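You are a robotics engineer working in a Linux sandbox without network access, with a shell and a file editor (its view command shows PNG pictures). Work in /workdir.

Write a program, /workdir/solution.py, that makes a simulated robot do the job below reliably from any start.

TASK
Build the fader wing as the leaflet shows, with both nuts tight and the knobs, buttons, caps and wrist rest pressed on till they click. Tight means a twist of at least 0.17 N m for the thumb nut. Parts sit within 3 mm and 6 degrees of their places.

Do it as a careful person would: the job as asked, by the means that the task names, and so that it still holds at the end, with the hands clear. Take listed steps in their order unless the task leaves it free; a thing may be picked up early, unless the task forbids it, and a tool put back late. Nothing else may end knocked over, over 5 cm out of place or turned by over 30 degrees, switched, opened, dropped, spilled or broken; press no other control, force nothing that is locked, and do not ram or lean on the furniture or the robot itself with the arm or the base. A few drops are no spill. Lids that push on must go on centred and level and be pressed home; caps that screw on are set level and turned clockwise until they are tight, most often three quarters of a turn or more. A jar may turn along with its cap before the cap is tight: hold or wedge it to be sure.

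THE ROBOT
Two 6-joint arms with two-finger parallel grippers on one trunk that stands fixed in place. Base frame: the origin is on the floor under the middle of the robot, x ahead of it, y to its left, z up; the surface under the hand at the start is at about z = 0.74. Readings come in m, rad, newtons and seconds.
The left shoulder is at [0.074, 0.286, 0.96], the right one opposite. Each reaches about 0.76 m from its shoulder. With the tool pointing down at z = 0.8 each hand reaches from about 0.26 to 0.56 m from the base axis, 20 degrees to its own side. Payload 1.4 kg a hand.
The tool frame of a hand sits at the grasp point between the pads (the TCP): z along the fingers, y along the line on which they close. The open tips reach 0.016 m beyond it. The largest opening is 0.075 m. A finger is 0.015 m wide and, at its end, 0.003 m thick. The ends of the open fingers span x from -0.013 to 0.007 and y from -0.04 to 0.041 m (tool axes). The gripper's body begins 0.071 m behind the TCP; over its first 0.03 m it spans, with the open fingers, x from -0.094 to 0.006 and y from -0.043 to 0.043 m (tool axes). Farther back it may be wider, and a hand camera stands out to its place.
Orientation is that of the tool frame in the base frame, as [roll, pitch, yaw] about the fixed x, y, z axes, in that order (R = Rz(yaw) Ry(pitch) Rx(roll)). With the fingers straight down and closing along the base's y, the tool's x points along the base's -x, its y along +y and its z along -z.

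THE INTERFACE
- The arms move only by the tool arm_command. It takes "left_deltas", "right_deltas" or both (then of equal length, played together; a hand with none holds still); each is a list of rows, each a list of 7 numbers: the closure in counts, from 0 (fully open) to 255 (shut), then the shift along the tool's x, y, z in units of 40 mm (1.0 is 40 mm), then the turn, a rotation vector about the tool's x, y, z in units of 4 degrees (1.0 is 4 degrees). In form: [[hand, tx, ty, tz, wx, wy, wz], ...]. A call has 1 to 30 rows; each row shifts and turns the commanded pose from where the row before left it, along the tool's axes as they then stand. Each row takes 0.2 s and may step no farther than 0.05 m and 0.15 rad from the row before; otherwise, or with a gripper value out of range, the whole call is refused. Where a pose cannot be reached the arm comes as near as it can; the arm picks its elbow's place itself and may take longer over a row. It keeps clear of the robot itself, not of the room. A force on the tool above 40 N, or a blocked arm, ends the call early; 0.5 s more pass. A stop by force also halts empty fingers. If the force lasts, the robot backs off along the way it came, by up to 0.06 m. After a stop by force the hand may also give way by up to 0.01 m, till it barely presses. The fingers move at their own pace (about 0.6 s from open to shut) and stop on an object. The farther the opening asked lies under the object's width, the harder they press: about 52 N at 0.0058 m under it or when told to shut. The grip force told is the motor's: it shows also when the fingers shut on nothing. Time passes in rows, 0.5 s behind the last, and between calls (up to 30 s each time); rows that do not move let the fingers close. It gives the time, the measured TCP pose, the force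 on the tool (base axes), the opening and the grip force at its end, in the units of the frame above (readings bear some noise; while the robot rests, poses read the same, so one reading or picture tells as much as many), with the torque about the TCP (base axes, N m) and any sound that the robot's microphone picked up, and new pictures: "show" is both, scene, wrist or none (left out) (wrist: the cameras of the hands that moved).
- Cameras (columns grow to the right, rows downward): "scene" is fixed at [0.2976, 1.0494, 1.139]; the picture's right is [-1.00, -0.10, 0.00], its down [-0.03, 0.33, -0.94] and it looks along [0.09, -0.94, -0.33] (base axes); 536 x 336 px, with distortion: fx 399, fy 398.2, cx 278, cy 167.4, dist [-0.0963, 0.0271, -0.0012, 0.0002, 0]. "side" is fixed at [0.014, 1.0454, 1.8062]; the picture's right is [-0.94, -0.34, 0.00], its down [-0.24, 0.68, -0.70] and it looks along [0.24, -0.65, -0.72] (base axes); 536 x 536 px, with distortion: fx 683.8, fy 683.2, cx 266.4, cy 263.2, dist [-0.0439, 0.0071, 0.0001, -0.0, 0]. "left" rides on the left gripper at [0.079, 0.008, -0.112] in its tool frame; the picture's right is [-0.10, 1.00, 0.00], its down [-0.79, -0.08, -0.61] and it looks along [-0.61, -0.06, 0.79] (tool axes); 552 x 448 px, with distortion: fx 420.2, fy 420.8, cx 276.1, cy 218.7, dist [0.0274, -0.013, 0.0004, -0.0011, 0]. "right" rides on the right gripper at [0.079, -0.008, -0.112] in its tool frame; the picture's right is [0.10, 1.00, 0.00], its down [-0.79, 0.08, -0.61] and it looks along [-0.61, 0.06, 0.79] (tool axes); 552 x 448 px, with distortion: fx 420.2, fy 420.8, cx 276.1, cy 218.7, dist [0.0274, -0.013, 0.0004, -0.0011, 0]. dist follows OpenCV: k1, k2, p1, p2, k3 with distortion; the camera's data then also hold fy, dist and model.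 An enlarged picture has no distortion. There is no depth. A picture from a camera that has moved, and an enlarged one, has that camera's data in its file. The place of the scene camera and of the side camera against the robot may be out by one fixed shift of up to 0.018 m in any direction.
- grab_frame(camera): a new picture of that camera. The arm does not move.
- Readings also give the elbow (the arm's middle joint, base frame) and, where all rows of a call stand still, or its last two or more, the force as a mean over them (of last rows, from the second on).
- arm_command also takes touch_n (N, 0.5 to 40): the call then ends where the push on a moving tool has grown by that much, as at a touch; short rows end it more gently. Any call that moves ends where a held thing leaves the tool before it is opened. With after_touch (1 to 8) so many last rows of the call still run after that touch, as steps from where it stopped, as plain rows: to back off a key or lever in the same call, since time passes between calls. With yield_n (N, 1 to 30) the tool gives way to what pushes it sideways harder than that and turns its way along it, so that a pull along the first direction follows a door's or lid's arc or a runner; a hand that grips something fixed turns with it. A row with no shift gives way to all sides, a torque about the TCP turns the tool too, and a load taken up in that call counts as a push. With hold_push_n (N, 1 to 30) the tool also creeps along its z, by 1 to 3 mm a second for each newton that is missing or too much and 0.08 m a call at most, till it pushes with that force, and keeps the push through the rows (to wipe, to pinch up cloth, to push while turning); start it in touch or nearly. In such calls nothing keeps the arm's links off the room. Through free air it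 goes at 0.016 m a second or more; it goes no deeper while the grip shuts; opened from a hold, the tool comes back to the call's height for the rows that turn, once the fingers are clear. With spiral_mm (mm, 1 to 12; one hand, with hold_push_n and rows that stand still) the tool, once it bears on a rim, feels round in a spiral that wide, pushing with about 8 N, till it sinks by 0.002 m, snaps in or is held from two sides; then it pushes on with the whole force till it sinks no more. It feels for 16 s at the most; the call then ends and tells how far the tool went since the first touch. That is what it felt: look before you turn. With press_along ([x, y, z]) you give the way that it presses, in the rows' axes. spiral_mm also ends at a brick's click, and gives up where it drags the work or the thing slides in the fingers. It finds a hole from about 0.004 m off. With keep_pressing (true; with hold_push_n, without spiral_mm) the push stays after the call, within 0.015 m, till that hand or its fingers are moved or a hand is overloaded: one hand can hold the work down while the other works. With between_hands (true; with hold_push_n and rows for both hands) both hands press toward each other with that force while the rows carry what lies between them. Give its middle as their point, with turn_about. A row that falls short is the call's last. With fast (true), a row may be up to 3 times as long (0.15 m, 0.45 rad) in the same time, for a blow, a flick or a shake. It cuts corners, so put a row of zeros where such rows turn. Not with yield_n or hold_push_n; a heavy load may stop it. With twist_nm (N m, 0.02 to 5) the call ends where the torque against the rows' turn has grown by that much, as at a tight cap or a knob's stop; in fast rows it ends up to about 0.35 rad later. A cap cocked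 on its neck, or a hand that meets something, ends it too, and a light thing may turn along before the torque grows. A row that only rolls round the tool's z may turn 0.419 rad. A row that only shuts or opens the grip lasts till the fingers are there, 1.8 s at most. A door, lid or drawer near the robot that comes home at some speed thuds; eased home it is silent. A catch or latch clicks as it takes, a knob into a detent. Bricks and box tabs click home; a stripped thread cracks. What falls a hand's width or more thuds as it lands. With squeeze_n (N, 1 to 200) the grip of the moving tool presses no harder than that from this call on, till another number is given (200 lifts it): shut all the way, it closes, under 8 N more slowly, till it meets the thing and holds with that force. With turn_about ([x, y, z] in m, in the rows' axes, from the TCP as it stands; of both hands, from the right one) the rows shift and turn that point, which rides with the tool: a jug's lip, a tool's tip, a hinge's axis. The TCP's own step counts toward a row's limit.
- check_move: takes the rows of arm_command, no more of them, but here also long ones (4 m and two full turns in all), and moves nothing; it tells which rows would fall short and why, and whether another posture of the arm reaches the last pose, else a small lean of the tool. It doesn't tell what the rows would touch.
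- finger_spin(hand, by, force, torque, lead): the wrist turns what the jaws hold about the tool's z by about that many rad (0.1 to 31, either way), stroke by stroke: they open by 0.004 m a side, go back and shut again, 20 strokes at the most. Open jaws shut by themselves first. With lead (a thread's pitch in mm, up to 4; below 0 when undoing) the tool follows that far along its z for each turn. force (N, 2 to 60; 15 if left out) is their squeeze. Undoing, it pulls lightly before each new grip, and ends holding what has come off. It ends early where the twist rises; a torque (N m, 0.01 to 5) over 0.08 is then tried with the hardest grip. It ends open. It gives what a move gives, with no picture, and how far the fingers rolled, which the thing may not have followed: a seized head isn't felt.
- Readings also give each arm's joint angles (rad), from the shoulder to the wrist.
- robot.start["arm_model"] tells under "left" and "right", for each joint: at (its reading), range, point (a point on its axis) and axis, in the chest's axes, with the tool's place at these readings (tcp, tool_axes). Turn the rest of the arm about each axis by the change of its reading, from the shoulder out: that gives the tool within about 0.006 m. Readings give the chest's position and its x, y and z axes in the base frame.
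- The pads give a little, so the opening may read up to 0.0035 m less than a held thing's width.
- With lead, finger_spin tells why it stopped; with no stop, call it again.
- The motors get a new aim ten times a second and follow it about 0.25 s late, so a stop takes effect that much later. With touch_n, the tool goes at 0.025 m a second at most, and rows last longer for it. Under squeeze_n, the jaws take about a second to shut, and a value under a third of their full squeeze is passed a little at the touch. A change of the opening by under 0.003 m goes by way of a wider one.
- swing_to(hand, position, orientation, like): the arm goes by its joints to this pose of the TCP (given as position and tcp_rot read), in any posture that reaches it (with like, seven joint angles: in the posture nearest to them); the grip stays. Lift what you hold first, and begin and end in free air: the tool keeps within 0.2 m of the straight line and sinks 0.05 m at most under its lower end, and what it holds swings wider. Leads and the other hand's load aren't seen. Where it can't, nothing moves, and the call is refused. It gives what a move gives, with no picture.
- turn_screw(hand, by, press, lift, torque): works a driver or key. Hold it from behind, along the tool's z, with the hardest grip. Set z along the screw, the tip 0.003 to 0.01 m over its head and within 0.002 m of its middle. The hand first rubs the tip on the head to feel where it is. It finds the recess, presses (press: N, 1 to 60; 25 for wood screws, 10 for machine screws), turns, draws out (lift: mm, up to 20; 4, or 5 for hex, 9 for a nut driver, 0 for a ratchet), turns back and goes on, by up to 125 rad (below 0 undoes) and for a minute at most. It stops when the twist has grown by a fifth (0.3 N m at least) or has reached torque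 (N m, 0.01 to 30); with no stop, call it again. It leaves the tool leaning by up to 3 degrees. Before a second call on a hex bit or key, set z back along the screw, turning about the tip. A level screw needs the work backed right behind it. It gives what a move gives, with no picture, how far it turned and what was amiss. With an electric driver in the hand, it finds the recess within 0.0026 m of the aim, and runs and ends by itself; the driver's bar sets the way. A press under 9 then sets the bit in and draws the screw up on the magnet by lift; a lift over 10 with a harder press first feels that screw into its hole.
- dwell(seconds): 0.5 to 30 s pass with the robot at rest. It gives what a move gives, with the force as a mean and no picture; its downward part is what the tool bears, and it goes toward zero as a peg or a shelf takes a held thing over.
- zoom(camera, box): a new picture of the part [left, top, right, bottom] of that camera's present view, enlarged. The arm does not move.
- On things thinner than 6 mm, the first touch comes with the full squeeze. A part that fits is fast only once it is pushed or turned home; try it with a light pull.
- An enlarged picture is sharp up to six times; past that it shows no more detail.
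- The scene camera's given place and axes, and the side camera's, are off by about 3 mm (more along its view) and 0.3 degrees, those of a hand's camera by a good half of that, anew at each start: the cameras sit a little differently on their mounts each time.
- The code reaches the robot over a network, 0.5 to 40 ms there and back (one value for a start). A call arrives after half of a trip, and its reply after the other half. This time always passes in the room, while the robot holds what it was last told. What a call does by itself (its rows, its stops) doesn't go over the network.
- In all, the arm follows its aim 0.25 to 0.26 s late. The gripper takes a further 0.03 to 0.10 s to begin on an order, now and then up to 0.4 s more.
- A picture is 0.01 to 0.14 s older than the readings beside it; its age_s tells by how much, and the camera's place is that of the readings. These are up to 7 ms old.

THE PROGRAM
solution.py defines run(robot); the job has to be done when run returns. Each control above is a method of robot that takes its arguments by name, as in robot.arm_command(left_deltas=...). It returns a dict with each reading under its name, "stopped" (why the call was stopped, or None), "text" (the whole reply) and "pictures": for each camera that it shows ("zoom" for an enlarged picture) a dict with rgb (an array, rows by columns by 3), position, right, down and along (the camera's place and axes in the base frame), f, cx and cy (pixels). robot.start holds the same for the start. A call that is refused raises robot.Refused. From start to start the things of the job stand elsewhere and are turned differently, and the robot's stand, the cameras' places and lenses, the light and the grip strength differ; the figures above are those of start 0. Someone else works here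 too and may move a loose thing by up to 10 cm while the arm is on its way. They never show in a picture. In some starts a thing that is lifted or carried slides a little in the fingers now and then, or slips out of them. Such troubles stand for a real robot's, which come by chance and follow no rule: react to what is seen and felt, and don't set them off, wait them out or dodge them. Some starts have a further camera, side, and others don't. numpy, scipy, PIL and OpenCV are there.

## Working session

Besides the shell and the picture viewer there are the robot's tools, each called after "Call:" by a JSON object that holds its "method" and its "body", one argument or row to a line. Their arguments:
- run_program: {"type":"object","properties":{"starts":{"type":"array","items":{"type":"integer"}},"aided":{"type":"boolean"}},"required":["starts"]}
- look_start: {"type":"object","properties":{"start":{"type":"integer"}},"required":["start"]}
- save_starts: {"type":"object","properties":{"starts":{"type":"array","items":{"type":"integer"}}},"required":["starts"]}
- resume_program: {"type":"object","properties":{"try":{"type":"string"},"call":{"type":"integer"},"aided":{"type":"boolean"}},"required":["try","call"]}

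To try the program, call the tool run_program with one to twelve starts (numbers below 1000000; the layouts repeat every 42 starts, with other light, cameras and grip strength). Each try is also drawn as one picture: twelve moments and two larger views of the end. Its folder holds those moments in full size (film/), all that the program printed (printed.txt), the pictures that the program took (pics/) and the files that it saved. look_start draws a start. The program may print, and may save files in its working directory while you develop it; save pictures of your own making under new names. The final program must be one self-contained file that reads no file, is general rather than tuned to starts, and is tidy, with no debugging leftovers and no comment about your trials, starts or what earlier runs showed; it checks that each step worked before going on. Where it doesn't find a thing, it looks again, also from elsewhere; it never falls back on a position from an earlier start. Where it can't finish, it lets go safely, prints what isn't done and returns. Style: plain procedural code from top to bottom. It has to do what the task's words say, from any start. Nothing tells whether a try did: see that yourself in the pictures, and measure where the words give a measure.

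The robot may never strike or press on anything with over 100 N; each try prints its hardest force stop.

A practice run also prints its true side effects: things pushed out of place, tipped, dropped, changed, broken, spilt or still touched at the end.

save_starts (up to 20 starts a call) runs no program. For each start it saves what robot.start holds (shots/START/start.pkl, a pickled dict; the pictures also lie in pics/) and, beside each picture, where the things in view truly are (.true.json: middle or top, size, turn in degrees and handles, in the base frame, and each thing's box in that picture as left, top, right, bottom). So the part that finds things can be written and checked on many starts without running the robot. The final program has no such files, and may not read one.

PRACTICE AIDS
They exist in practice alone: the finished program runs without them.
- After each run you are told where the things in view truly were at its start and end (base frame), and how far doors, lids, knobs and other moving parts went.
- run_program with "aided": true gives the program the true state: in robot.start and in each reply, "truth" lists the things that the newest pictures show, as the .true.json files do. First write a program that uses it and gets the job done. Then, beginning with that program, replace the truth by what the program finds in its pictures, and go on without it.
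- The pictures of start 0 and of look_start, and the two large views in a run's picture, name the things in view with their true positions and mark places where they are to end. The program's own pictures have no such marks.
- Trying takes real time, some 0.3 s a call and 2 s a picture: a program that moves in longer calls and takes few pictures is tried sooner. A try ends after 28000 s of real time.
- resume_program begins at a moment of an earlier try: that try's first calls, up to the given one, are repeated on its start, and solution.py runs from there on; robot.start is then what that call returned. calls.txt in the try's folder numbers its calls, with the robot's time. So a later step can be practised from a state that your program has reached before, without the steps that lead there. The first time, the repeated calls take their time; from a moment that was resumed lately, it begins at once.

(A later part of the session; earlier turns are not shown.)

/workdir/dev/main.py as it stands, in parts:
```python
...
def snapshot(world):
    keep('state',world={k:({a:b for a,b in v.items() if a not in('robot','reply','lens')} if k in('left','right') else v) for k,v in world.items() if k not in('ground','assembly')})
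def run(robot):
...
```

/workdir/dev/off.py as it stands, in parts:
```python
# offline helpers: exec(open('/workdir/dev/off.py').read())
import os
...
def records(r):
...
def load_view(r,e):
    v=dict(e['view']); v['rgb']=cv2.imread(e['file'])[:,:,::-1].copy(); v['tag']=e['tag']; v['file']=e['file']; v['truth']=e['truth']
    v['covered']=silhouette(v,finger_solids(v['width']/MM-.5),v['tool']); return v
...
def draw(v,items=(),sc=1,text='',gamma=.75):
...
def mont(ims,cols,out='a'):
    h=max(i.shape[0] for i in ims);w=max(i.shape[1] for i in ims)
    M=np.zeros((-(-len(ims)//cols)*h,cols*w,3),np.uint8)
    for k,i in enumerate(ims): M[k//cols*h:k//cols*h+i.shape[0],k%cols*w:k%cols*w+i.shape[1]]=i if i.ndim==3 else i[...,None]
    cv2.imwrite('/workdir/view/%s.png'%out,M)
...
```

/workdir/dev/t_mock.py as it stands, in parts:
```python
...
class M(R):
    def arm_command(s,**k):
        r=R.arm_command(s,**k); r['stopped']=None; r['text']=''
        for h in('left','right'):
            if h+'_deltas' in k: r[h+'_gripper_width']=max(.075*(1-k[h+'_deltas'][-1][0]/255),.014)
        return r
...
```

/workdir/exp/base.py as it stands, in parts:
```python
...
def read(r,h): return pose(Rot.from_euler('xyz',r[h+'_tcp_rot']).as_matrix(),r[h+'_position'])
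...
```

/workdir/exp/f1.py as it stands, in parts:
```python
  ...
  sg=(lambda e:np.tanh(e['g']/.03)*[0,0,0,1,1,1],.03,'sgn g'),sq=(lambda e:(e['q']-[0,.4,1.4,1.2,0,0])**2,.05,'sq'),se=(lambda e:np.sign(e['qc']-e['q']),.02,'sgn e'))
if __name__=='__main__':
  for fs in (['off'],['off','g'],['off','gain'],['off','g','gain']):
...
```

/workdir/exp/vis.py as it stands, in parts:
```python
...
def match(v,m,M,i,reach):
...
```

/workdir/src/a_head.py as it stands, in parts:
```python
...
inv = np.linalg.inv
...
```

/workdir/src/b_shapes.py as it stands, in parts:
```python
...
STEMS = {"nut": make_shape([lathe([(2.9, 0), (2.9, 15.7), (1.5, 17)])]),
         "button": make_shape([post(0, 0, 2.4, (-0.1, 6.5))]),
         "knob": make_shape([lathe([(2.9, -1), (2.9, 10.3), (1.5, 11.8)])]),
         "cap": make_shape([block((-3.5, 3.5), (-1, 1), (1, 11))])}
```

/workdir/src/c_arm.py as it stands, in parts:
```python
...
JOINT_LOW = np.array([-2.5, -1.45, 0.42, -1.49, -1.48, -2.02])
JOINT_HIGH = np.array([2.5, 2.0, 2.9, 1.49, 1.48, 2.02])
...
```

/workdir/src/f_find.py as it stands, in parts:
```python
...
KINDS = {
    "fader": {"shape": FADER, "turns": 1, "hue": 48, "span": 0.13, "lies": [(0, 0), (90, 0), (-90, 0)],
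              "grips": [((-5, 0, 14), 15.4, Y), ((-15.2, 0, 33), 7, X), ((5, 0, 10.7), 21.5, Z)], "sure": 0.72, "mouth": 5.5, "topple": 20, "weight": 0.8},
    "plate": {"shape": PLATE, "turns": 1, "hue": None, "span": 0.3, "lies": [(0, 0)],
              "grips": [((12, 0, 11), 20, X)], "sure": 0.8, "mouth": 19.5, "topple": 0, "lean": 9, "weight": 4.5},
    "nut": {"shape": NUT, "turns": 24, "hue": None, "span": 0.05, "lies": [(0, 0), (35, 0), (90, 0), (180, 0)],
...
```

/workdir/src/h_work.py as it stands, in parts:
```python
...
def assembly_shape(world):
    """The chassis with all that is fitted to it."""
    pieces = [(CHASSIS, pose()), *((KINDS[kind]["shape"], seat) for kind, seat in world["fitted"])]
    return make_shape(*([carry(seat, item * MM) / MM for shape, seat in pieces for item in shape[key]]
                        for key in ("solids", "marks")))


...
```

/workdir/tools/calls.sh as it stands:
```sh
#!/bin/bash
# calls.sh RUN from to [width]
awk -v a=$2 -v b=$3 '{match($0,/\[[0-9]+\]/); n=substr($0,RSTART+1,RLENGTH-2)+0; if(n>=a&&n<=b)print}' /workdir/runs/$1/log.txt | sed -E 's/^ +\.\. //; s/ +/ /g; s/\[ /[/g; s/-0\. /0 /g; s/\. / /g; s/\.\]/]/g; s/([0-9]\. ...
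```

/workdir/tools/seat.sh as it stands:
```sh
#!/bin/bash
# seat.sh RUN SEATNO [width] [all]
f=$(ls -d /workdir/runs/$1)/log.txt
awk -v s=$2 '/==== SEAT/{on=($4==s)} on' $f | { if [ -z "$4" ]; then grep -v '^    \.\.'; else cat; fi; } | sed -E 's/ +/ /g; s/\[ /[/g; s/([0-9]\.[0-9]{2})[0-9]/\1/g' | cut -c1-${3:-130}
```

```bash
cd /workdir && for k in 0 2 4 5 6 11; do echo "-- $k"; grep '!!' runs/020_start$k/log.txt | grep -v "'heard': 'snap'}" | sed -E 's/arm_command //; s/\(the readings.*//' | cut -c1-150 | head -14; done; tools/seat.sh 020_start5 0 | head -30
```

```text
-- 0
[321] !! {'stopped': 'stopped in row 3 (right hand): the force on the tool passed its limit at 40 N 
[1176] !! check_move {'left hand would fall short': "row 6, 7 (row 6: the arm would meet the robot's body; short by 0.004 m and 0.0 rad; no clear post
[1177] !! check_move {'left hand would fall short': "row 6, 7 (row 6: the arm would meet the robot's body; short by 0.003 m and 0.0 rad; no clear post
[1191] !! check_move {'left hand would fall short': "row 7 (row 7: the arm would meet the robot's body; short by 0.05 m and 0.0 rad; no clear posture 
[1193] !! {'stopped': "stopped in row 19 (left hand): the arm was blocked (arm near the robot's body); the commanded pose is now the measured one"}
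[1230] !! check_move {'left hand would fall short': "row 5, 6, 7 (row 5: the arm would meet the robot's body; short by 0.005 m and 0.035 rad; no clear
[1383] !! {'stopped': 'stopped in row 2 (left hand): the force on the tool passed its limit at 40 N 
[1391] !! check_move {'left hand would fall short': "row 6, 7 (row 6: the arm would meet the robot's body; short by 0.041 m and 0.0 rad; no clear post
[1394] !! check_move {'right hand would fall short': "row 6, 7 (row 6: the arm would meet the robot's body; short by 0.021 m and 0.0 rad; no clear pos
[1395] !! check_move {'right hand would fall short': "row 6, 7 (row 6: the arm would meet the robot's body; short by 0.024 m and 0.0 rad; no clear pos
[1552] !! {'stopped': 'stopped in row 2 (left hand): the force on the tool passed its limit at 40 N 
[1585] !! check_move {'left hand would fall short': "row 6, 7 (row 6: the arm would meet the robot's body; short by 0.019 m and 0.0 rad; no clear post
-- 2
[292] !! {'left hand out of reach, approached as far as the arm can': "row 1 (row 1: the arm would meet the robot's body; short by 0.004 m and 0.0 rad
[294] !! {'left hand out of reach, approached as far as the arm can': "row 1 (row 1: the arm would meet the robot's body; short by 0.014 m and 0.0 rad
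[296] !! {'left hand out of reach, approached as far as the arm can': "row 1 (row 1: the arm would meet the robot's body; short by 0.019 m and 0.035 r
[298] !! {'left hand out of reach, approached as far as the arm can': "row 1 (row 1: the arm would meet the robot's body; short by 0.021 m and 0.017 r
[300] !! {'left hand out of reach, approached as far as the arm can': "row 1 (row 1: the arm would meet the robot's body; short by 0.023 m and 0.017 r
[302] !! {'left hand out of reach, approached as far as the arm can': "row 1 (row 1: the arm would meet the robot's body; short by 0.023 m and 0.035 r
[304] !! {'left hand out of reach, approached as far as the arm can': "row 1 (row 1: the arm would meet the robot's body; short by 0.024 m and 0.035 r
[306] !! {'left hand out of reach, approached as far as the arm can': "row 1 (row 1: the arm would meet the robot's body; short by 0.023 m and 0.035 r
[308] !! {'left hand out of reach, approached as far as the arm can': "row 1 (row 1: the arm would meet the robot's body; short by 0.024 m and 0.035 r
[310] !! {'left hand out of reach, approached as far as the arm can': "row 1 (row 1: the arm would meet the robot's body; short by 0.024 m and 0.035 r
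[312] !! {'left hand out of reach, approached as far as the arm can': "row 1 (row 1: the arm would meet the robot's body; short by 0.023 m and 0.035 r
[314] !! {'left hand out of reach, approached as far as the arm can': "row 1 (row 1: the arm would meet the robot's body; short by 0.022 m and 0.035 r
[316] !! {'left hand out of reach, approached as far as the arm can': "row 1 (row 1: the arm would meet the robot's body; short by 0.023 m and 0.017 r
[366] !! {'stopped': 'stopped in row 2 (right hand): the held thing left the tool; the commanded pose is now the measured one'}
-- 4
[511] !! finger_spin {'stopped': 'the arm has no room for the strokes', 'fingers rolled': 1.798, 'strokes': 5}
[562] !! finger_spin {'stopped': 'the arm has no room for the strokes', 'fingers rolled': 2.059, 'strokes': 5}
[614] !! finger_spin {'stopped': 'the arm has no room for the strokes', 'fingers rolled': 2.059, 'strokes': 5}
[663] !! finger_spin {'stopped': 'the arm has no room for the strokes', 'fingers rolled': 2.094, 'strokes': 5}
[716] !! finger_spin {'stopped': 'the arm has no room for the strokes', 'fingers rolled': 2.042, 'strokes': 5}
[829] !! finger_spin {'stopped': 'the arm has no room for the strokes', 'fingers rolled': 2.094, 'strokes': 5}
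[875] !! finger_spin {'stopped': 'the arm has no room for the strokes', 'fingers rolled': 2.112, 'strokes': 5}
[925] !! finger_spin {'fingers rolled': 1.937, 'strokes': 5}
[928] !! finger_spin {'stopped': 'the arm has no room for the strokes', 'fingers rolled': 0.052, 'strokes': 3}
[975] !! finger_spin {'stopped': 'the arm has no room for the strokes', 'fingers rolled': 2.077, 'strokes': 5}
[1068] !! {'stopped': 'stopped in row 2 (left hand): the force on the tool passed its limit at 40 N 
[1470] !! {'stopped': 'stopped in row 2 (left hand): the force on the tool passed its limit at 40 N 
[1482] !! {'stopped': 'stopped in row 3 (right hand): the force on the tool passed its limit at 40 N 
[1791] !! {'stopped': 'stopped in row 3 (left hand): the force on the tool passed its limit at 40 N 
-- 5
-- 6
[240] !! {'heard': 'thud'}
[898] !! finger_spin {'stopped': 'the arm has no room for the strokes', 'fingers rolled': 2.077, 'strokes': 5}
[946] !! finger_spin {'stopped': 'the arm has no room for the strokes', 'fingers rolled': 2.042, 'strokes': 5}
[996] !! finger_spin {'stopped': 'the arm has no room for the strokes', 'fingers rolled': 2.164, 'strokes': 5}
[1044] !! finger_spin {'stopped': 'the arm has no room for the strokes', 'fingers rolled': 2.059, 'strokes': 5}
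[1091] !! finger_spin {'stopped': 'the arm has no room for the strokes', 'fingers rolled': 2.059, 'strokes': 5}
[1204] !! finger_spin {'stopped': 'the arm has no room for the strokes', 'fingers rolled': 2.077, 'strokes': 5}
[1249] !! finger_spin {'stopped': 'the arm has no room for the strokes', 'fingers rolled': 2.112, 'strokes': 5}
[1296] !! finger_spin {'stopped': 'the arm has no room for the strokes', 'fingers rolled': 2.059, 'strokes': 5}
[1346] !! finger_spin {'stopped': 'the arm has no room for the strokes', 'fingers rolled': 2.077, 'strokes': 5}
-- 11
[382] !! {'stopped': 'stopped in row 3 (left hand): the force on the tool passed its limit at 40 N 
[1041] !! {'stopped': 'stopped in row 3 (right hand): the force on the tool passed its limit at 40 N 
[1110] !! check_move {'right hand would fall short': "row 7 (row 7: the arm would meet the robot's body; short by 0.056 m and 0.0 rad; no clear postur
[1133] !! check_move {'right hand would fall short': "row 7 (row 7: the arm would meet the robot's body; short by 0.055 m and 0.0 rad; no clear postur
[1134] !! check_move {'left hand would fall short': "row 7 (row 7: the arm would meet the robot's body; short by 0.048 m and 0.0 rad; no clear posture
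[1179] !! {'left hand out of reach, approached as far as the arm can': "row 1 (row 1: the arm would meet the robot's body; short by 0.018 m and 0.035 
[1181] !! {'left hand out of reach, approached as far as the arm can': "row 1 (row 1: the arm would meet the robot's body; short by 0.02 m and 0.035 r
[1183] !! {'left hand out of reach, approached as far as the arm can': "row 1 (row 1: the arm would meet the robot's body; short by 0.019 m and 0.035 
[1185] !! {'left hand out of reach, approached as far as the arm can': "row 1 (row 1: the arm would meet the robot's body; short by 0.02 m and 0.035 r
[1187] !! {'left hand out of reach, approached as far as the arm can': "row 1 (row 1: the arm would meet the robot's body; short by 0.021 m and 0.035 
[1189] !! {'left hand out of reach, approached as far as the arm can': "row 1 (row 1: the arm would meet the robot's body; short by 0.02 m and 0.035 r
[1191] !! {'left hand out of reach, approached as far as the arm can': "row 1 (row 1: the arm would meet the robot's body; short by 0.021 m and 0.035 
[1193] !! {'left hand out of reach, approached as far as the arm can': "row 1 (row 1: the arm would meet the robot's body; short by 0.022 m and 0.052 
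[1330] !! {'stopped': 'stopped in row 2 (left hand): the force on the tool passed its limit at 40 N 
[150] ==== SEAT 0 fader t 246.80 cpu 31.87 wall 217.12 MB 179
[150] MOVE fader left seat_goals 0.17 [356. -71.1 749. ] z [0.2 -0.1 -1. ]
[155] locate fader 0.99 [-3.5 -0.2 -0.1 -0.2 0.1 -3.1] sag 0.09 tilt 0
[160] grip 1.23 opening 33.40 width 15.20 15.40
[163] chassis 0.80 [-0.5 -0.2 -0. 0. 0. 0.3]
[164] held 0.82 [-1.9 -0.1 0. -6.6 -5.4 -0.4] width 15.20
[178] chassis 0.79 [0.6 -0.7 0.2 0.7 1.9 -2.6]
[191] dipped 13.90 [-2.5 0.8 16. 7.1 56.8 -1. ]
[193] lowered [-0.7 0.1 9.5 8.1 3.8 0.2] mouth 5.50 
[196] chassis 0.81 [-0.4 0.8 0.2 -0.8 -1.8 2.2]
[197] held 0.92 [4.4 0.1 -2.3 2.4 200.8 -0.5] width 15.20
[211] chassis 0.80 [-0.3 -0.1 -0.3 0.3 2.5 -1.1]
[224] dipped 3.83 [4.9 0.5 9.8 5.4 -2.8 -0.8]
[226] lowered [4.5 -0.4 7. 0.1 -20. -3. ] mouth 5.50 
[229] chassis 0.80 [-0.2 0.6 0.1 0.2 -0.7 1.9]
[230] held 0.91 [2.8 0.2 -1.7 -8.7 147.9 0.2] width 15.20
[237] chassis 0.79 [-0. 0.4 0. -0.6 2. 0.5]
[243] dipped 0.26 [0.7 -0.4 6. 1.4 -9.8 -2.6]
[245] lowered [1.5 -1.3 3. 1.5 -8.6 -2.5] mouth 5.50 
[248] chassis 0.79 [-0.3 -0.9 -0.2 0.2 -0.9 -1.6]
[249] held 0.86 [-0.1 -0.3 0.2 7. 1.9 -8.5] width 15.20
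[254] chassis 0.79 [0.5 -0.7 -0.1 0.2 1. -1.9]
[263] dipped 0.83 [0.7 0.3 6.3 5.5 -13.2 1. ]
[265] lowered [-0.1 0.2 2.9 1.6 -5.2 1. ] mouth 5.50 
[268] chassis 0.80 [-0.6 0.4 -0.1 -0.9 -1.2 2.2]
[269] held 0.93 [-0. -0. 0. 2.1 -0.2 -1. ] width 15.20
[273] chassis 0.80 [0.6 0.9 0.4 0.6 1.4 0.2]
[283] dipped 0.46 [0.4 0.9 6.9 13.8 -9.9 5.3]
[285] lowered [2.3 0.2 7.2 12.1 -13.2 -2.7] mouth 5.50 
[288] chassis 0.79 [-0.4 -0.9 -0.5 -0.5 -1.2 -0.2]
```

```bash
cd /workdir && tools/calls.sh 020_start5 164 191 | head -44
```

```text
[164] held 0.82 [-1.9 -0.1 0 -6.6 -5.4 -0.4] width 15.20
[165] line_up [11.5 1.9 -11.4 3.5] [-2 -10.5]
[166] nudge [0 20 0 -20 -5 -0] [-0.3 -3 0.4 1 0.2 0 ] [1.7 1.7 1.7 1.9 2.2 1.7]
[166] line_up [11.9 2.1 -12.3 3.9] [-1.9 -8.9]
[167] nudge [0 20 0 -20 -5.8 0 ] [-3.1 2.1 -3.2 3.4 -3 -1.6] [1.7 2 1.7 2.2 2.4 1.7]
[167] line_up [11.7 2.6 -12.3 4.8] [-4.4 -11.4]
[168] nudge [0 20 0 -20 -8.7 0 ] [-2 0.4 0.8 -2.1 -1.9 0.1] [1.7 2.3 1.7 2.5 2.7 1.7]
[168] line_up [11.4 2.9 -12 6.4] [-6.3 -10.6]
[169] nudge [0 20 0 -20 -10.5 0 ] [0.4 0.2 -0.5 0.5 0.3 -0.7] [1.7 2.6 1.7 2.8 3 1.7]
[169] line_up [11.4 2.8 -12 5.4] [-5.9 -10.8]
[170] nudge [0 20 0 -20 -10 -0] [3.4 -0.2 -0.2 0.1 -2.2 0.9] [1.7 2.9 1.7 3.1 3.2 1.7]
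[170] line_up [11.5 1.2 -12.1 2.3] [-8.2 -10.7]
[171] nudge [0 20 0 -20 -1.5 0 ] [-3 3 -3 2.3 -1.4 -1.1] [1.7 3.2 1.7 3.2 3.2 1.7]
[171] line_up [11.1 1.9 -11.8 3.9] [-9.1 -13.1]
[172] nudge [0 20 0 -20 -5.6 0 ] [1.7 0.6 -1.1 1.4 0.1 -0.4] [1.7 3.2 1.7 3.2 3.2 1.7]
[172] line_up [11.2 1.4 -11.8 1.8] [-8.9 -14 ]
[173] nudge [0 20 0 -20 -2.5 0 ] [-1.2 2.3 -2.6 2.5 -0.4 -0.4] [1.7 3.2 1.7 3.2 3.2 1.7]
[173] line_up [11 1.7 -11.6 2.7] [-9 -16.1]
[174] nudge [0 20 0 -20 -4.4 0 ] [0.7 2.4 -1 0.5 -0.2 0.4] [1.7 3.2 1.7 3.2 3.2 1.7]
[174] line_up [10.8 1.4 -11.1 2.3] [-9.1 -17.9]
[175] nudge [0 20 0 -20 -3 -0] [-3.6 1.7 -2.4 2.6 -3.3 -2.2] [1.7 3.2 1.7 3.2 3.2 1.7]
[175] line_up [10.7 2.1 -11 3 ] [-11.6 -20.1]
[176] nudge [0 20 0 -20 -6.4 0 ] [-1.1 2.9 -3.5 3.6 -2.7 -1.2] [1.7 3.2 1.7 3.2 3.2 1.7]
[176] line_up [10.6 2 -10.8 2.4] [-13.8 -23.2]
[177] nudge [0 20 0 -20 -5.9 0 ] [1.9 2 -2.7 2.6 0.4 0.8] [1.7 3.2 1.7 3.2 3.2 1.7]
[178] chassis 0.79 [0.6 -0.7 0.2 0.7 1.9 -2.6]
[178] line_up [11.1 0.8 -10.5 -1.3] [-12.7 -23.1]
[179] nudge [0 20 0 -20 0.9 0 ] [1.5 1.8 -2.3 2.5 -0.2 0 ] [1.7 3.2 1.7 3.2 1.8 1.7]
[179] line_up [11.1 0.2 -10.4 -2.8] [-12.7 -25.1]
[180] nudge [0 20 0 -20 4 0] [1.2 0.2 -1.5 2.2 -0.1 0.1] [1.7 3.2 1.7 3.2 2.1 1.7]
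[180] line_up [11.2 -0.2 -10.6 -3.8] [-12.7 -25.9]
[181] nudge [0 20 0 -20 6.2 2.6] [1.5 0.1 0 -0.4 2.2 3.7] [1.7 3.2 1.7 3.2 2.4 1.6]
[181] line_up [11.1 -0.4 -10.6 -1.2] [-11.4 -25.5]
[182] nudge [0 20 0 -20 6.7 0 ] [-0.4 -1.3 1 -0.9 -0.2 -0.1] [1.7 3.2 1.7 3.2 2.7 1.7]
[182] line_up [11.2 -0.3 -10.8 -1 ] [-11.6 -24.3]
[183] nudge [0 20 0 -20 6.2 0 ] [-2.2 1.7 -1.6 1.4 1.3 1 ] [1.7 3.2 1.7 3.2 3 1.7]
[183] line_up [11 0.7 -10.6 2.6] [-10.5 -25.7]
[184] nudge [0 20 0 -20 0 -2.8] [-0.2 0.4 -0.1 -0.6 -0.4 -0.9] [1.7 3.2 1.7 3.2 3.2 1.9]
[184] line_up [10.8 0.7 -10.5 1.9] [-10.8 -25.4]
[185] nudge [0 20 0 -20 0 -0] [1.8 2.5 -3 3 -0.1 1 ] [1.7 3.2 1.7 3.2 3.2 1.9]
[185] line_up [10.7 0 -10.3 1.1] [-10.8 -28 ]
[186] nudge [0 20 0 -20 4.1 0 ] [0.6 1.3 -2.7 3.7 0.6 -1.6] [1.7 3.2 1.7 3.2 3.2 1.9]
[186] line_up [10.9 0 -10.4 -1 ] [-9.7 -30.1]
[187] nudge [0 20 0 -20 4.8 0 ] [-0.7 1.5 -1.2 0.3 -0.3 0.2] [1.7 3.2 1.7 3.2 3.2 1.9]
```

```bash
cd /workdir && cat > dev/show.py <<'EOF'
# show.py RUN cols scale n1 n2 ...   draws views (by call number) with fits
exec(open('/workdir/dev/off.py').read())
def shape_of(e):
    if e['name']=='assembly': return assembly_shape({'fitted':e['fitted']})
    if e['name'].startswith('stem'): return STEMS[e['name'].split()[1]]
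    return KINDS[e['name']]['shape']
def shown(run,ns,sc,plain=False):
    R=records(run); out=[]; V=[e for e in R if e['kind']=='view']
    for n in ns:
        near=min(abs(e['n']-n) for e in V)
        for e in [e for e in V if abs(e['n']-n)==near][:1]:
            v=load_view(run,e); items=[]; txt=run.split('start')[1]+' '+e['tag']
            for f in R:
                if f['kind'] in('fit','part') and f['view']==e['n']:
                    T=f['pose'] if 'camera' not in f else v['camera']@inv(f['camera'])@f['pose']
                    items.append((shape_of(f),T)); txt+=' %.2f'%f['score']
            out.append(draw(v,[] if plain else items,sc,txt))
    return out
if __name__=='__main__':
    cols,sc=int(sys.argv[1]),float(sys.argv[2]); ims=[]
    for a in sys.argv[3:]:
        run,ns=a.split(':')[:2]; run=run.replace('_','_start'); ims+=shown(run,[int(n) for n in ns.split(',')],sc,a.endswith(':p'))
    mont(ims,cols)
EOF
python dev/show.py 3 .8 020_5:163,164,178,193,197,226
```

```text
(no output)
```

View /workdir/view/a.png

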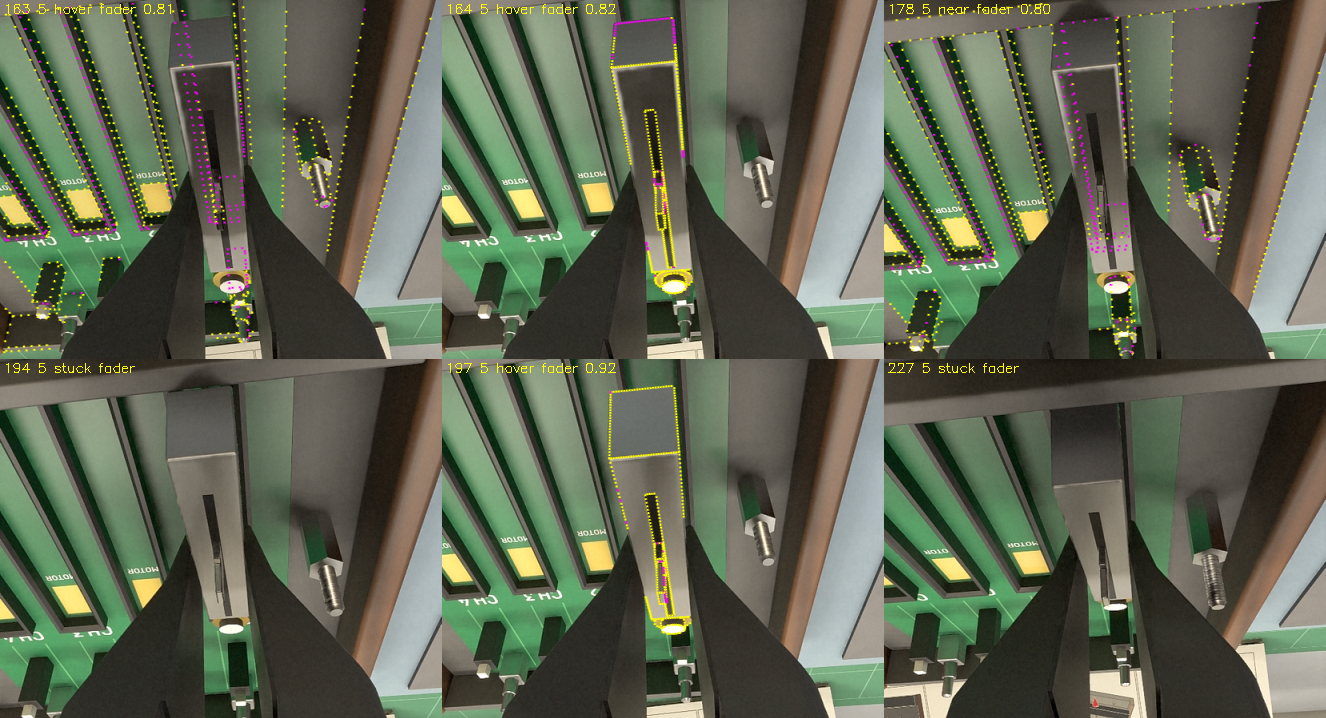

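```bash
cd /workdir && cat > /tmp/a.py <<'EOF'
exec(open('/workdir/dev/off.py').read())
R=records('020_start5')
for e in R:
    if e['kind']=='send' and e['side']=='left' and e['n']<166:
        A=e['aims']; m=np.minimum(A-JOINT_LOW,JOINT_HIGH-A).min(0)
        print(e['n'],e['tag'],len(A),((A[-1]-e['after'])*1000).round().astype(int),np.sign(A[-1]-e['before']).astype(int),'margin J%d %.3f'%(m.argmin()+1,m.min()))
R=records('020_start4'); C=[e for e in R if e['kind']=='call']
for a,b in zip(C,C[1:]):
    if b['name']=='swing_to' and 'time_s' in a['r']: print(b['n'],round(b['r']['time_s']-a['r']['time_s'],1),end='; ')
print([e['r']['text'][-300:] for e in C if e['name']=='swing_to'][0])
print([e['r']['text'] for e in C if e['name']=='finger_spin'][0][:420])
EOF
python /tmp/a.py
```

```text
2 cal 19 [  5  14 -20  -6  15 -14] [ 1  1 -1 -1  1 -1] margin J4 0.058
4 cal 21 [ -3 -17  15 -15  -9  21] [-1 -1  1 -1 -1  1] margin J4 0.090
6 cal 23 [ -8 -15  12 -12 -14 -16] [-1 -1  1 -1 -1 -1] margin J4 0.235
8 cal 20 [  9  16   7  -7  10 -11] [ 1  1 -1  1  1 -1] margin J6 0.493
10 cal 20 [ 10  22  15 -13  17  14] [ 1  1 -1  1  1  1] margin J4 0.179
12 cal 27 [ -4  14  13 -17  -5  14] [-1 -1  1 -1 -1  1] margin J4 0.183
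14 cal 22 [ -6  19 -16   8 -16  15] [-1  1 -1  1 -1  1] margin J4 0.387
16 cal 23 [ 11 -22  21 -24  14  16] [ 1 -1  1 -1  1  1] margin J4 0.396
18 cal 22 [  5  22 -23  10   9   9] [ 1  1 -1  1  1  1] margin J4 0.317
20 cal 21 [ -3  16 -12 -16  -6  -9] [-1  1 -1 -1 -1 -1] margin J4 0.328
22 cal 20 [  7  17  11  10  20 -13] [ 1 -1  1  1  1 -1] margin J4 0.204
25 cal 35 [ -7  12  13 -14 -17  11] [-1  1 -1  1 -1  1] margin J4 -0.005
28 cal 32 [  9 -15  16 -19  12 -11] [ 1 -1  1 -1  1 -1] margin J4 0.194
46 survey 26 [  7  23 -13   6  18 -13] [ 1  1 -1  1  1 -1] margin J4 0.221
48 survey 7 [ -4  34 -33  20  14 -11] [-1  1 -1  1  1 -1] margin J4 0.150
50 survey 7 [  6 -24  12 -15  15  11] [ 1 -1  1 -1  1  1] margin J4 0.171
53 survey 31 [ -4 -19   6 -10 -11   9] [-1 -1  1  1 -1  1] margin J4 -0.010
56 survey 34 [  8  29  -3  -8  17 -12] [ 1  1 -1 -1  1 -1] margin J4 -0.009
58 survey 11 [  0 -30   8  -7  20  17] [-1 -1  1 -1  1  1] margin J6 0.056
60 survey 17 [ 10 -14   7  13 -10  14] [ 1 -1  1  1 -1  1] margin J4 0.120
62 survey 17 [ -5  28 -26  -9  17 -17] [-1  1 -1 -1  1 -1] margin J4 0.134
64 survey 17 [ -7 -20  13  11  -9  11] [-1 -1  1  1 -1  1] margin J4 0.047
67 survey 12 [ -5 -17  11  10  -7  15] [-1 -1  1  1 -1  1] margin J4 0.042
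73 survey 16 [ -3  26 -35  -2  16  -8] [-1  1 -1 -1  1 -1] margin J4 0.053
78 survey 21 [  5 -16   2  -3   1   4] [ 1 -1  1 -1 -1  1] margin J4 0.171
81 survey 36 [ -5  21 -13 -15 -12  12] [-1  1 -1 -1 -1  1] margin J4 0.146
84 survey 38 [  7 -27  10 -11  14 -17] [ 1 -1  1 -1  1 -1] margin J6 0.194
86 survey 16 [ -8 -19   8  13 -15 -16] [-1 -1  1  1 -1 -1] margin J6 0.087
88 survey 8 [  5  26   3 -12  12 -19] [ 1  1  1 -1  1 -1] margin J6 0.069
91 survey 38 [  6  28   8  -7 -16   8] [ 1  1 -1  1 -1  1] margin J6 0.089
94 survey 31 [ -4 -18   8  16  12 -13] [-1 -1  1  1  1 -1] margin J4 0.130
98 survey 19 [  6  21 -22 -10 -12  12] [ 1  1 -1 -1 -1  1] margin J4 0.147
102 survey 9 [ -7  19 -23  16  16 -15] [-1  1 -1  1  1 -1] margin J4 0.180
104 survey 19 [ 12 -29  20 -27 -11  -5] [ 1 -1  1 -1 -1 -1] margin J4 0.197
107 survey 31 [  8 -13  16   7  12 -14] [ 1 -1  1  1  1 -1] margin J4 0.444
154 survey 38 [  2  29   0  -6  -7 -11] [-1  1 -1 -1 -1 -1] margin J4 0.452
156 pre fader 3 [ 0 -2  0  0 -2 -1] [ 0 -1  0  0  0  0] margin J4 0.700
157 pre fader 9 [  8  23  10 -13  12  -9] [ 1  1  1 -1  1 -1] margin J4 0.719
158 pre fader 3 [  2 -11   1   6   5  -1] [ 0 -1  0  0  0  0] margin J4 0.798
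159 pre fader 3 [ 2  4 -3  6  6 -1] [ 0 -1  0  0  0  0] margin J4 0.804
160 pre fader 3 [ 1 -3  0  0 -1  1] [ 0 -1  0  0  0  0] margin J4 0.810
161 pre fader 7 [  7 -33 -26  15  12  11] [ 1 -1 -1  1  1  1] margin J4 0.720
162 pre fader 29 [  5  20   8 -20  10   7] [ 1 -1  1 -1  1  1] margin J4 0.542
165 hover fader 7 [  9  44  23 -62  15  10] [ 1  1  1 -1  1  1] margin J3 0.819
512 0.7; 563 0.8; 615 0.7; 664 0.8; 717 0.8; 830 0.8; 876 0.7; 926 0.8; 929 0.7; 976 0.7; 1069 0.8; 1471 0.7; 1483 0.8; 1792 0.7; .3, -1.0]
right_moment: [-0.03, 0.03, -0.01]
right_gripper_width: 0.025
right_grip_force: 0.0
right_joint angles: [-0.236, 0.01, 0.0, 1.887, 1.072, 1.583, 0.052]
right_elbow: [0.0818, -0.305, 1.224]
chest position: [-0.0, -0.0001, 0.96]
chest axes: [[1.0, 0.0, 0.0], [0.0, 1.0, 0.0], [0.0, 0.0, 1.0]]
time_s: 893.0
left_position: [0.4231, 0.2652, 0.8038]
left_tcp_rot: [3.126, -0.014, 0.909]
left_ft_force: [2.4, -0.7, -0.3]
left_moment: [0.02, -0.02, 0.08]
left_gripper_width: 0.0209
left_grip_force: 15.8
left_joint angles: [0.206, 0.463, 0.0, 2.0, 0.658, 1.576, -2.026]
left_elbow: [0.195, 0.2719, 1.196]
right_position: [0.3247, -0.3633, 0.9581]
right_tcp_rot: [-3.138, 0.173, 2.852]
right_ft_force: [-0.4, -0.1, -0.2
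```

```bash
cd /workdir && cat > dev/t_line.py <<'EOF'
import re,sys,glob,numpy as np
np.set_printoptions(precision=1,suppress=True,linewidth=200)
def nums(s): return [float(x) for x in re.findall(r'-?\d+\.\d*',s)]
seqs=[]
for f in sorted(glob.glob('/workdir/runs/%s*/log.txt'%sys.argv[1])):
    prev='';cur=None
    for l in open(f):
        m=re.match(r'\s*(?:\.\. )?\[(\d+)\]\s+(\S+)',l)
        if not m: continue
        n,w=int(m[1]),m[2]
        if w=='line_up':
            if cur is None or last!='nudge': cur=dict(run=f.split('/')[3],n=n,prev=prev if cur is None else prev+'2',m=[],k=0); seqs.append(cur)
            cur['m'].append(nums(l))
        elif w=='nudge':
            if cur: cur['k']+=1
        elif w not in('board','!!'): prev=w; cur=None
        last=w
for run in sorted({s['run'] for s in seqs}):
    print(run,' '.join('%s%d'%({'locate':'g','locate2':'G','held':'h','stem':'h','chassis':'c'}.get(s['prev'],'?'),s['k'])+('@%d'%s['n'] if s['k']>=12 else '') for s in seqs if s['run']==run)[:1100])
for p in sorted({s['prev'] for s in seqs}):
    A=np.array([s['m'][0] for s in seqs if s['prev']==p and s['k']<9])
    if len(A): print(p,len(A),'median',np.median(A,0),'p90',np.percentile(abs(A),90,0))
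EOF
python dev/t_line.py 020
```

```text
020_start0 g4 h1 c4 g5 h12@202 g4 h2 c6 g4 h12@267 g2 h3 c5 g3 h12@331 g9 g1 h12@376 c12@389 h12@409 c10 h12@440 c12@453 h12@473 c10 h6 c11 h12@530 c3 h9 g9 g9 g4 h24@614 h24@645 h24@676 h24@707 h24@738 h24@769 h12@802 g4 h24@832 h24@863 h24@894 h24@925 h24@956 h24@987 g3 h0 g10 g12@1060 g8 g8 g6 g9 g8 g7 g6 g6 g5 h4 c4 g12@1236 g3 h12@1265 g7 h3 c6 h2 c1 h3 c6 h1 c1 h1 c1 h2 c4 g1 h1 c8 g12@1445 h12@1463 g1 h5 c11 g2 h2 c3 g4 h2 c1 g3 h1 c2 g3 h2 c4 g1 h1 c4 g7 g12@1689 h6 g1 h4 c1 ?1
020_start11 g6 h4 c6 h1 c7 h3 c2 h12@242 c12@255 h2 c10 h12@296 c12@309 h12@330 g0 h1 c9 g7 h1 c12@395 h2 c1 h1 c0 g8 h12@456 g6 h2 c1 h1 c6 h5 c9 h2 c1 g12@558 g1 h12@584 g0 h2 c7 g2 h10 ?5 g12@672 g10 g12@708 g10 g10 g10 g11 g10 g12@813 g12@832 g12@851 g10 g12@887 h12@905 g1 h2 c4 g12@957 g7 g12@990 g6 g7 g12@1040 g1 h12@1068 g12@1090 g12@1116 g12@1139 g24@1161 g6 h12@1216 g3 h0 c10 g2 h12@1283 g0 h2 c10 g12@1341 h2 g12@1371 g2 h1 c4 g7 g12@1437 h12@1456 g8 g5 g0 h0 g10 g5 g6 g7 g7 g8 g2 h12@1634 g6 g7 g6 g6 h1 c4 g7 h6 g12@1760 g0 h1 c8 g2 h1 c0 h3 c2 h1 c12@1844 h1 c2 h3 c5 h2 c0 h0 g1 h2 c3 h1 c12@1937 h2 c2 h2 c2 h1 c1 h3 c3 h0 g5 h5 c6 h2 c2 h2 c4 h1 c8 h2 c0 h1 c4
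020_start2 g4 h1 c6 h3 c2 h3 c7 h1 c2 h5 c10 h2 c3 h12@293 g4 h2 c10 g2 g2 h7 g12@402 h12@420 c12@433 h12@453 c12@466 h12@486 c12@499 h12@519 c12@532 h9 c0 h12@570 c12@583 h1 g12@612 h12@630 c12@643 h12@663 c12@676 h12@696 c12@709 h12@729 c12@742 h12@762 c11 h12@794 c12@807 h12@828 g3 h12@856 c12@869 h12@889 c12@902 h12@922 c12@935 h12@955 c12@968 h12@988 c12@1001 h12@1021 c12@1034 h12@1055 g1 h12@1081 c12@1094 h12@1114 c12@1127 h12@1147 c12@1160 h12@1180 c12@1193 h12@1213 c12@1226 h12@1246 c12@1259 h12@1280 g12@1299 h12@1317 c12@1330 h12@1350 c12@1363 h1 c12@1385 h1 c12@1407 h1 c12@1429 h1 c0 g4 h0 g6 h4 c12@1502 h2 c12@1525 h2 c12@1548 h4 c12@1573 h7 c12@1601 h3 c12@1625 h1 g2 h4 c2 h2 c11 h2 c12@1702 h3 c12@1726 h2 c12@1749 h2 c5 h12@1786 g4 h3 c12@1819 h2 c12@1842 h2 c12@1865 h12@1885 c4 h7 c11 h12@1937 c4 h1 g2 h12@1979 c2 h3 c12@2006 h2 c10 h10 c0 h8 c0 h1 c9 h8 g8 g9 g8 g8 g9
020_start4 g4 h3 c7 h2 c6 h5 c0 h2 c6 h1 c2 g1 h2 c2 g2 h5 g4 h2 c1 g1 h1 g1 h1 c6 g9 h10 ?1 h3 ?5 g1 h3 ?9 g1 h1 c3 g5 h12@532 c12@545 g4 h12@583 c12@597 g1 h12@632 c12@646 g6 h12@686 c12@699 g3 h12@737 g3 h1 c10 h4 c12@792 h0 c1 h1 c0 g0 h12@845 c12@858 g5 h12@896 c11 g1 h12@945 c12@958 g5 h5 c11 h4 c4 g6 h1 c2 g3 h0 g2 h3 c6 h3 c3 h3 c11 h2 c6 h2 c2 h1 c10 g2 h2 g7 h5 c4 h12@1271 c10 h9 c4 h4 c9 g4 h12@1362 c6 h12@1389 c8 h12@1418 c7 h12@1446 c5 g5 h12@1493 g12@1514 g12@1533 g12@1552 g12@1571 g7 g12@1604 g8 g12@1733 g12@1752 g12@1771 g9 h5 c7
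020_start5 g2 h12@165 c12@178 h12@198 c12@211 h5 c5 h3 c8 h2 c9 h4 c12@295 h11 g2 h1 c7 h12@359 c12@372 h12@392 c8 h5 c12@427 h12@447 c12@460 h2 c3 h12@495 g2 h3 c2 h12@536 c12@549 h12@569 c12@582 h7 c9 h12@627 c12@640 h8 c12@669 g9 h7 c12@716 h12@736 c12@749 h6 c11 h6 c5 h2 c2 h2 c5 h8 g4 h12@870 c5 h12@896 c8 h12@925 c10 h12@956 c6 h12@983 c12@996 h5 c5 h11 g0 h4 c10 h12@1083 c11 h12@1115 c10 h12@1146 c10 h12@1177 c9 h2 c6 h8 g3 h12@1249 c2 h6 c12@1279 g10 h6 c10 h5 c3 h4 c3 h4 c1 h2 c12@1394 h4 c3 h12@1431 g1 h6 c12@1464 h4 c2 h3 c2 h2 c8 h4 c10 h2 c1 h0 g1 h3 c2 h2 c8 h0 c12@1616 h2 c2 h2 c3 h2 c1 g0 h1 g2 h2 c12@1709 g8 g10 h5 ?12@1773 h24@1792 h24@1823 h23@1854 h19@1884 h19@1910 h1 g3 h24@1956 h17@1987 h24@2011 h24@2042 h24@2073 h24@2104 h12@2137 g12@2158 g12@2179
020_start6 g4 h3 c5 h2 c0 g2 h1 c2 g0 g4 h12@491 g2 h1 c6 h1 c2 h6 c1 h5 c7 h4 c9 h4 c12@613 g3 g2 g1 g3 h8 ?4 h3 ?1 h1 ?0 h9 ?2 h6 ?12@748 h3 ?5 h12@784 g6 h3 ?2 h2 ?7 h3 ?8 h2 ?1 g6 h1 c1 g1 h12@916 c12@929 g3 h12@966 c12@979 g1 h12@1014 c12@1027 g1 h12@1061 c12@1074 g4 h12@1113 g4 h2 c0 h0 c12@1157 h1 c5 h1 c5 g1 h12@1221 c10 g1 h12@1266 c12@1279 g3 h12@1316 c12@1329 g2 h5 c4 h7 c5 h1 c10 h7 c7 h3 c2 h3 c7 h0 g4 h2 c2 h3 c0 h1 c2 h1 c4 h2 c6 h2 c12@1568 g1 h1 c12@1603 h2 c12@1626 h1 c1 h1 c12@1659 h3 c0 h7 c0 h1 g2 h7 c7 h4 c12@1752 h2 c11 h4 c2 h6 c12@1816 h4 c9 h12@1859 g6 h3 c10 h5 c3
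chassis 140 median [ 0.4 -0.1 -0.1 -0.1  0.2  6. ] p90 [ 1.7  1.4  1.7  5.5 27.7 21.7]
held 158 median [ 1.8  0.2 -0.9  0.3  0.2  1.2] p90 [ 4.5  2.7  4.6  6.5 14.   9.8]
held2 12 median [-0.5 -0.2 -0.8  0.  -8.8  3.2] p90 [ 0.6  0.6  1.4  3.6 17.4 11.4]
inspect 1 median [ 1.1 -2.3  0.2 -5.5 -1.6 -3.9] p90 [1.1 2.3 0.2 5.5 1.6 3.9]
locate 144 median [ 1.  -0.2 -1.6 -0.6  0.2 -0.6] p90 [ 5.5  3.4  5.6  6.6 13.5 10.9]
stem 68 median [ 2.7 -0.3 -1.3  0.4 -0.8 -0.4] p90 [4.  1.6 2.3 5.1 4.4 7. ]
```

```bash
cd /workdir && tools/seat.sh 020_start4 0 | grep -v chassis; tools/seat.sh 020_start2 0 | grep -v chassis | head -22; python dev/show.py 3 .8 020_4:196,212,231 020_2:190,203,219
```

```text
[181] ==== SEAT 0 fader t 350.80 cpu 48.44 wall 275.56 MB 179
[181] MOVE fader left seat_goals 0.83 [518.6 -0.6 749. ] z [0.4 0. -0.9]
[186] locate fader 0.93 [-3.9 0.8 -0.3 -0.1 0. -0.6] sag 0.29 tilt 0
[193] grip 1.33 opening 33.40 width 15.00 15.40
[198] held 0.75 [-2.1 -0.3 0.3 -5.1 2.2 6.2] width 15.00
[211] dipped 0.89 [1.3 0.5 6.9 -3.7 -14.6 1.6]
[213] lowered [5.2 0.2 6.5 -1.7 -27.6 -0.6] mouth 5.50 
[217] held 0.78 [-0.7 0. 0.2 -2.1 8.9 1.4] width 15.00
[228] dipped 0.93 [2.1 -0. 7.1 -2.4 -9.9 2.5]
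[230] lowered [4.8 -0.1 6. -5. -31.5 -3.7] mouth 5.50 
[234] held 0.78 [-0.1 -0. 0.2 -0.5 -2.6 -1.3] width 15.00
[242] dipped 1.09 [-0.1 -0.4 3.8 -5.9 -2.8 -0.6]
[244] lowered [0.8 -1.2 2. -4.7 -3.2 -2.8] mouth 5.50 
[248] held 0.79 [-0.1 -0. 0. 1.9 -0. -0.4] width 15.00
[259] dipped 0.62 [1.4 -0.4 7.1 -14.8 -8.4 -3.9]
[261] lowered [6.1 -1.4 6. -6.5 -32.2 3. ] mouth 5.50 
[265] held 0.80 [-0.8 -0.5 1.1 11.4 -7.7 -10.1] width 15.00
[271] dipped 0.80 [1.6 -0.2 3.1 -11.1 -8.2 2.8]
[273] lowered [2.3 0.5 1. -6.5 -7.3 1.9] mouth 5.50 
[277] inspect 0.90 [0. 0.1 -0.2 -8.5 -10.6 1.4]
[175] ==== SEAT 0 fader t 245.30 cpu 45.09 wall 256.95 MB 182
[175] MOVE fader left seat_goals 0.58 [495. 10.4 749. ] z [0.4 0. -0.9]
[180] locate fader 0.89 [-1.9 -0.2 0. -0.1 -0.1 -0.2] sag -0.03 tilt 0
[187] grip 0.49 opening 33.40 width 15.10 15.40
[191] held 0.85 [-1.3 -1.2 1.1 9.7 3.9 -9.4] width 15.10
[201] dipped 0.94 [1. -0.2 6.4 -0.3 -0. -0.1]
[203] lowered [-0. -0.2 2.8 2.5 3.1 -1.1] mouth 5.50 
[207] held 0.82 [-0.3 0.3 -0.6 -6.7 -24.6 11.2] width 15.00
[215] dipped 0.88 [0.4 0.2 6.3 9.4 3.9 1.4]
[217] lowered [0.4 -0.1 2.3 3.5 -0.2 -2.4] mouth 5.50 
[221] held 0.85 [0.1 0.1 -0.3 -0.4 -2.8 0. ] width 15.00
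[234] dipped 0.48 [-0.1 0.2 2.4 4.4 2.4 1.3]
[236] lowered [0.5 0.7 2.1 3. 1.6 -3.1] mouth 5.50 
[240] held 0.84 [0.1 -0. -0.2 0.8 2. 0.3] width 15.00
[246] dipped 0.74 [1.4 0.1 6.8 2.6 -6. 1.3]
[248] lowered [6.2 0. 6.1 3.4 -25.4 -0.5] mouth 5.50 
[252] held 0.84 [-0. 0. -0.1 -0.7 -4.2 0.3] width 15.00
[270] dipped 0.60 [1.5 0.5 2.4 0.1 5.5 -1.7]
[272] lowered [1.9 -0.2 2.1 0.5 -0.3 -1.3] mouth 5.50 
[276] held 0.81 [0.2 0.1 0.3 -3.2 1.2 1.2] width 15.00
[284] dipped 0.30 [0.9 0. 7.8 3.5 -4.6 -0.3]
[286] lowered [7. 0.8 6.9 4.1 -24.8 -1.3] mouth 5.50 
```

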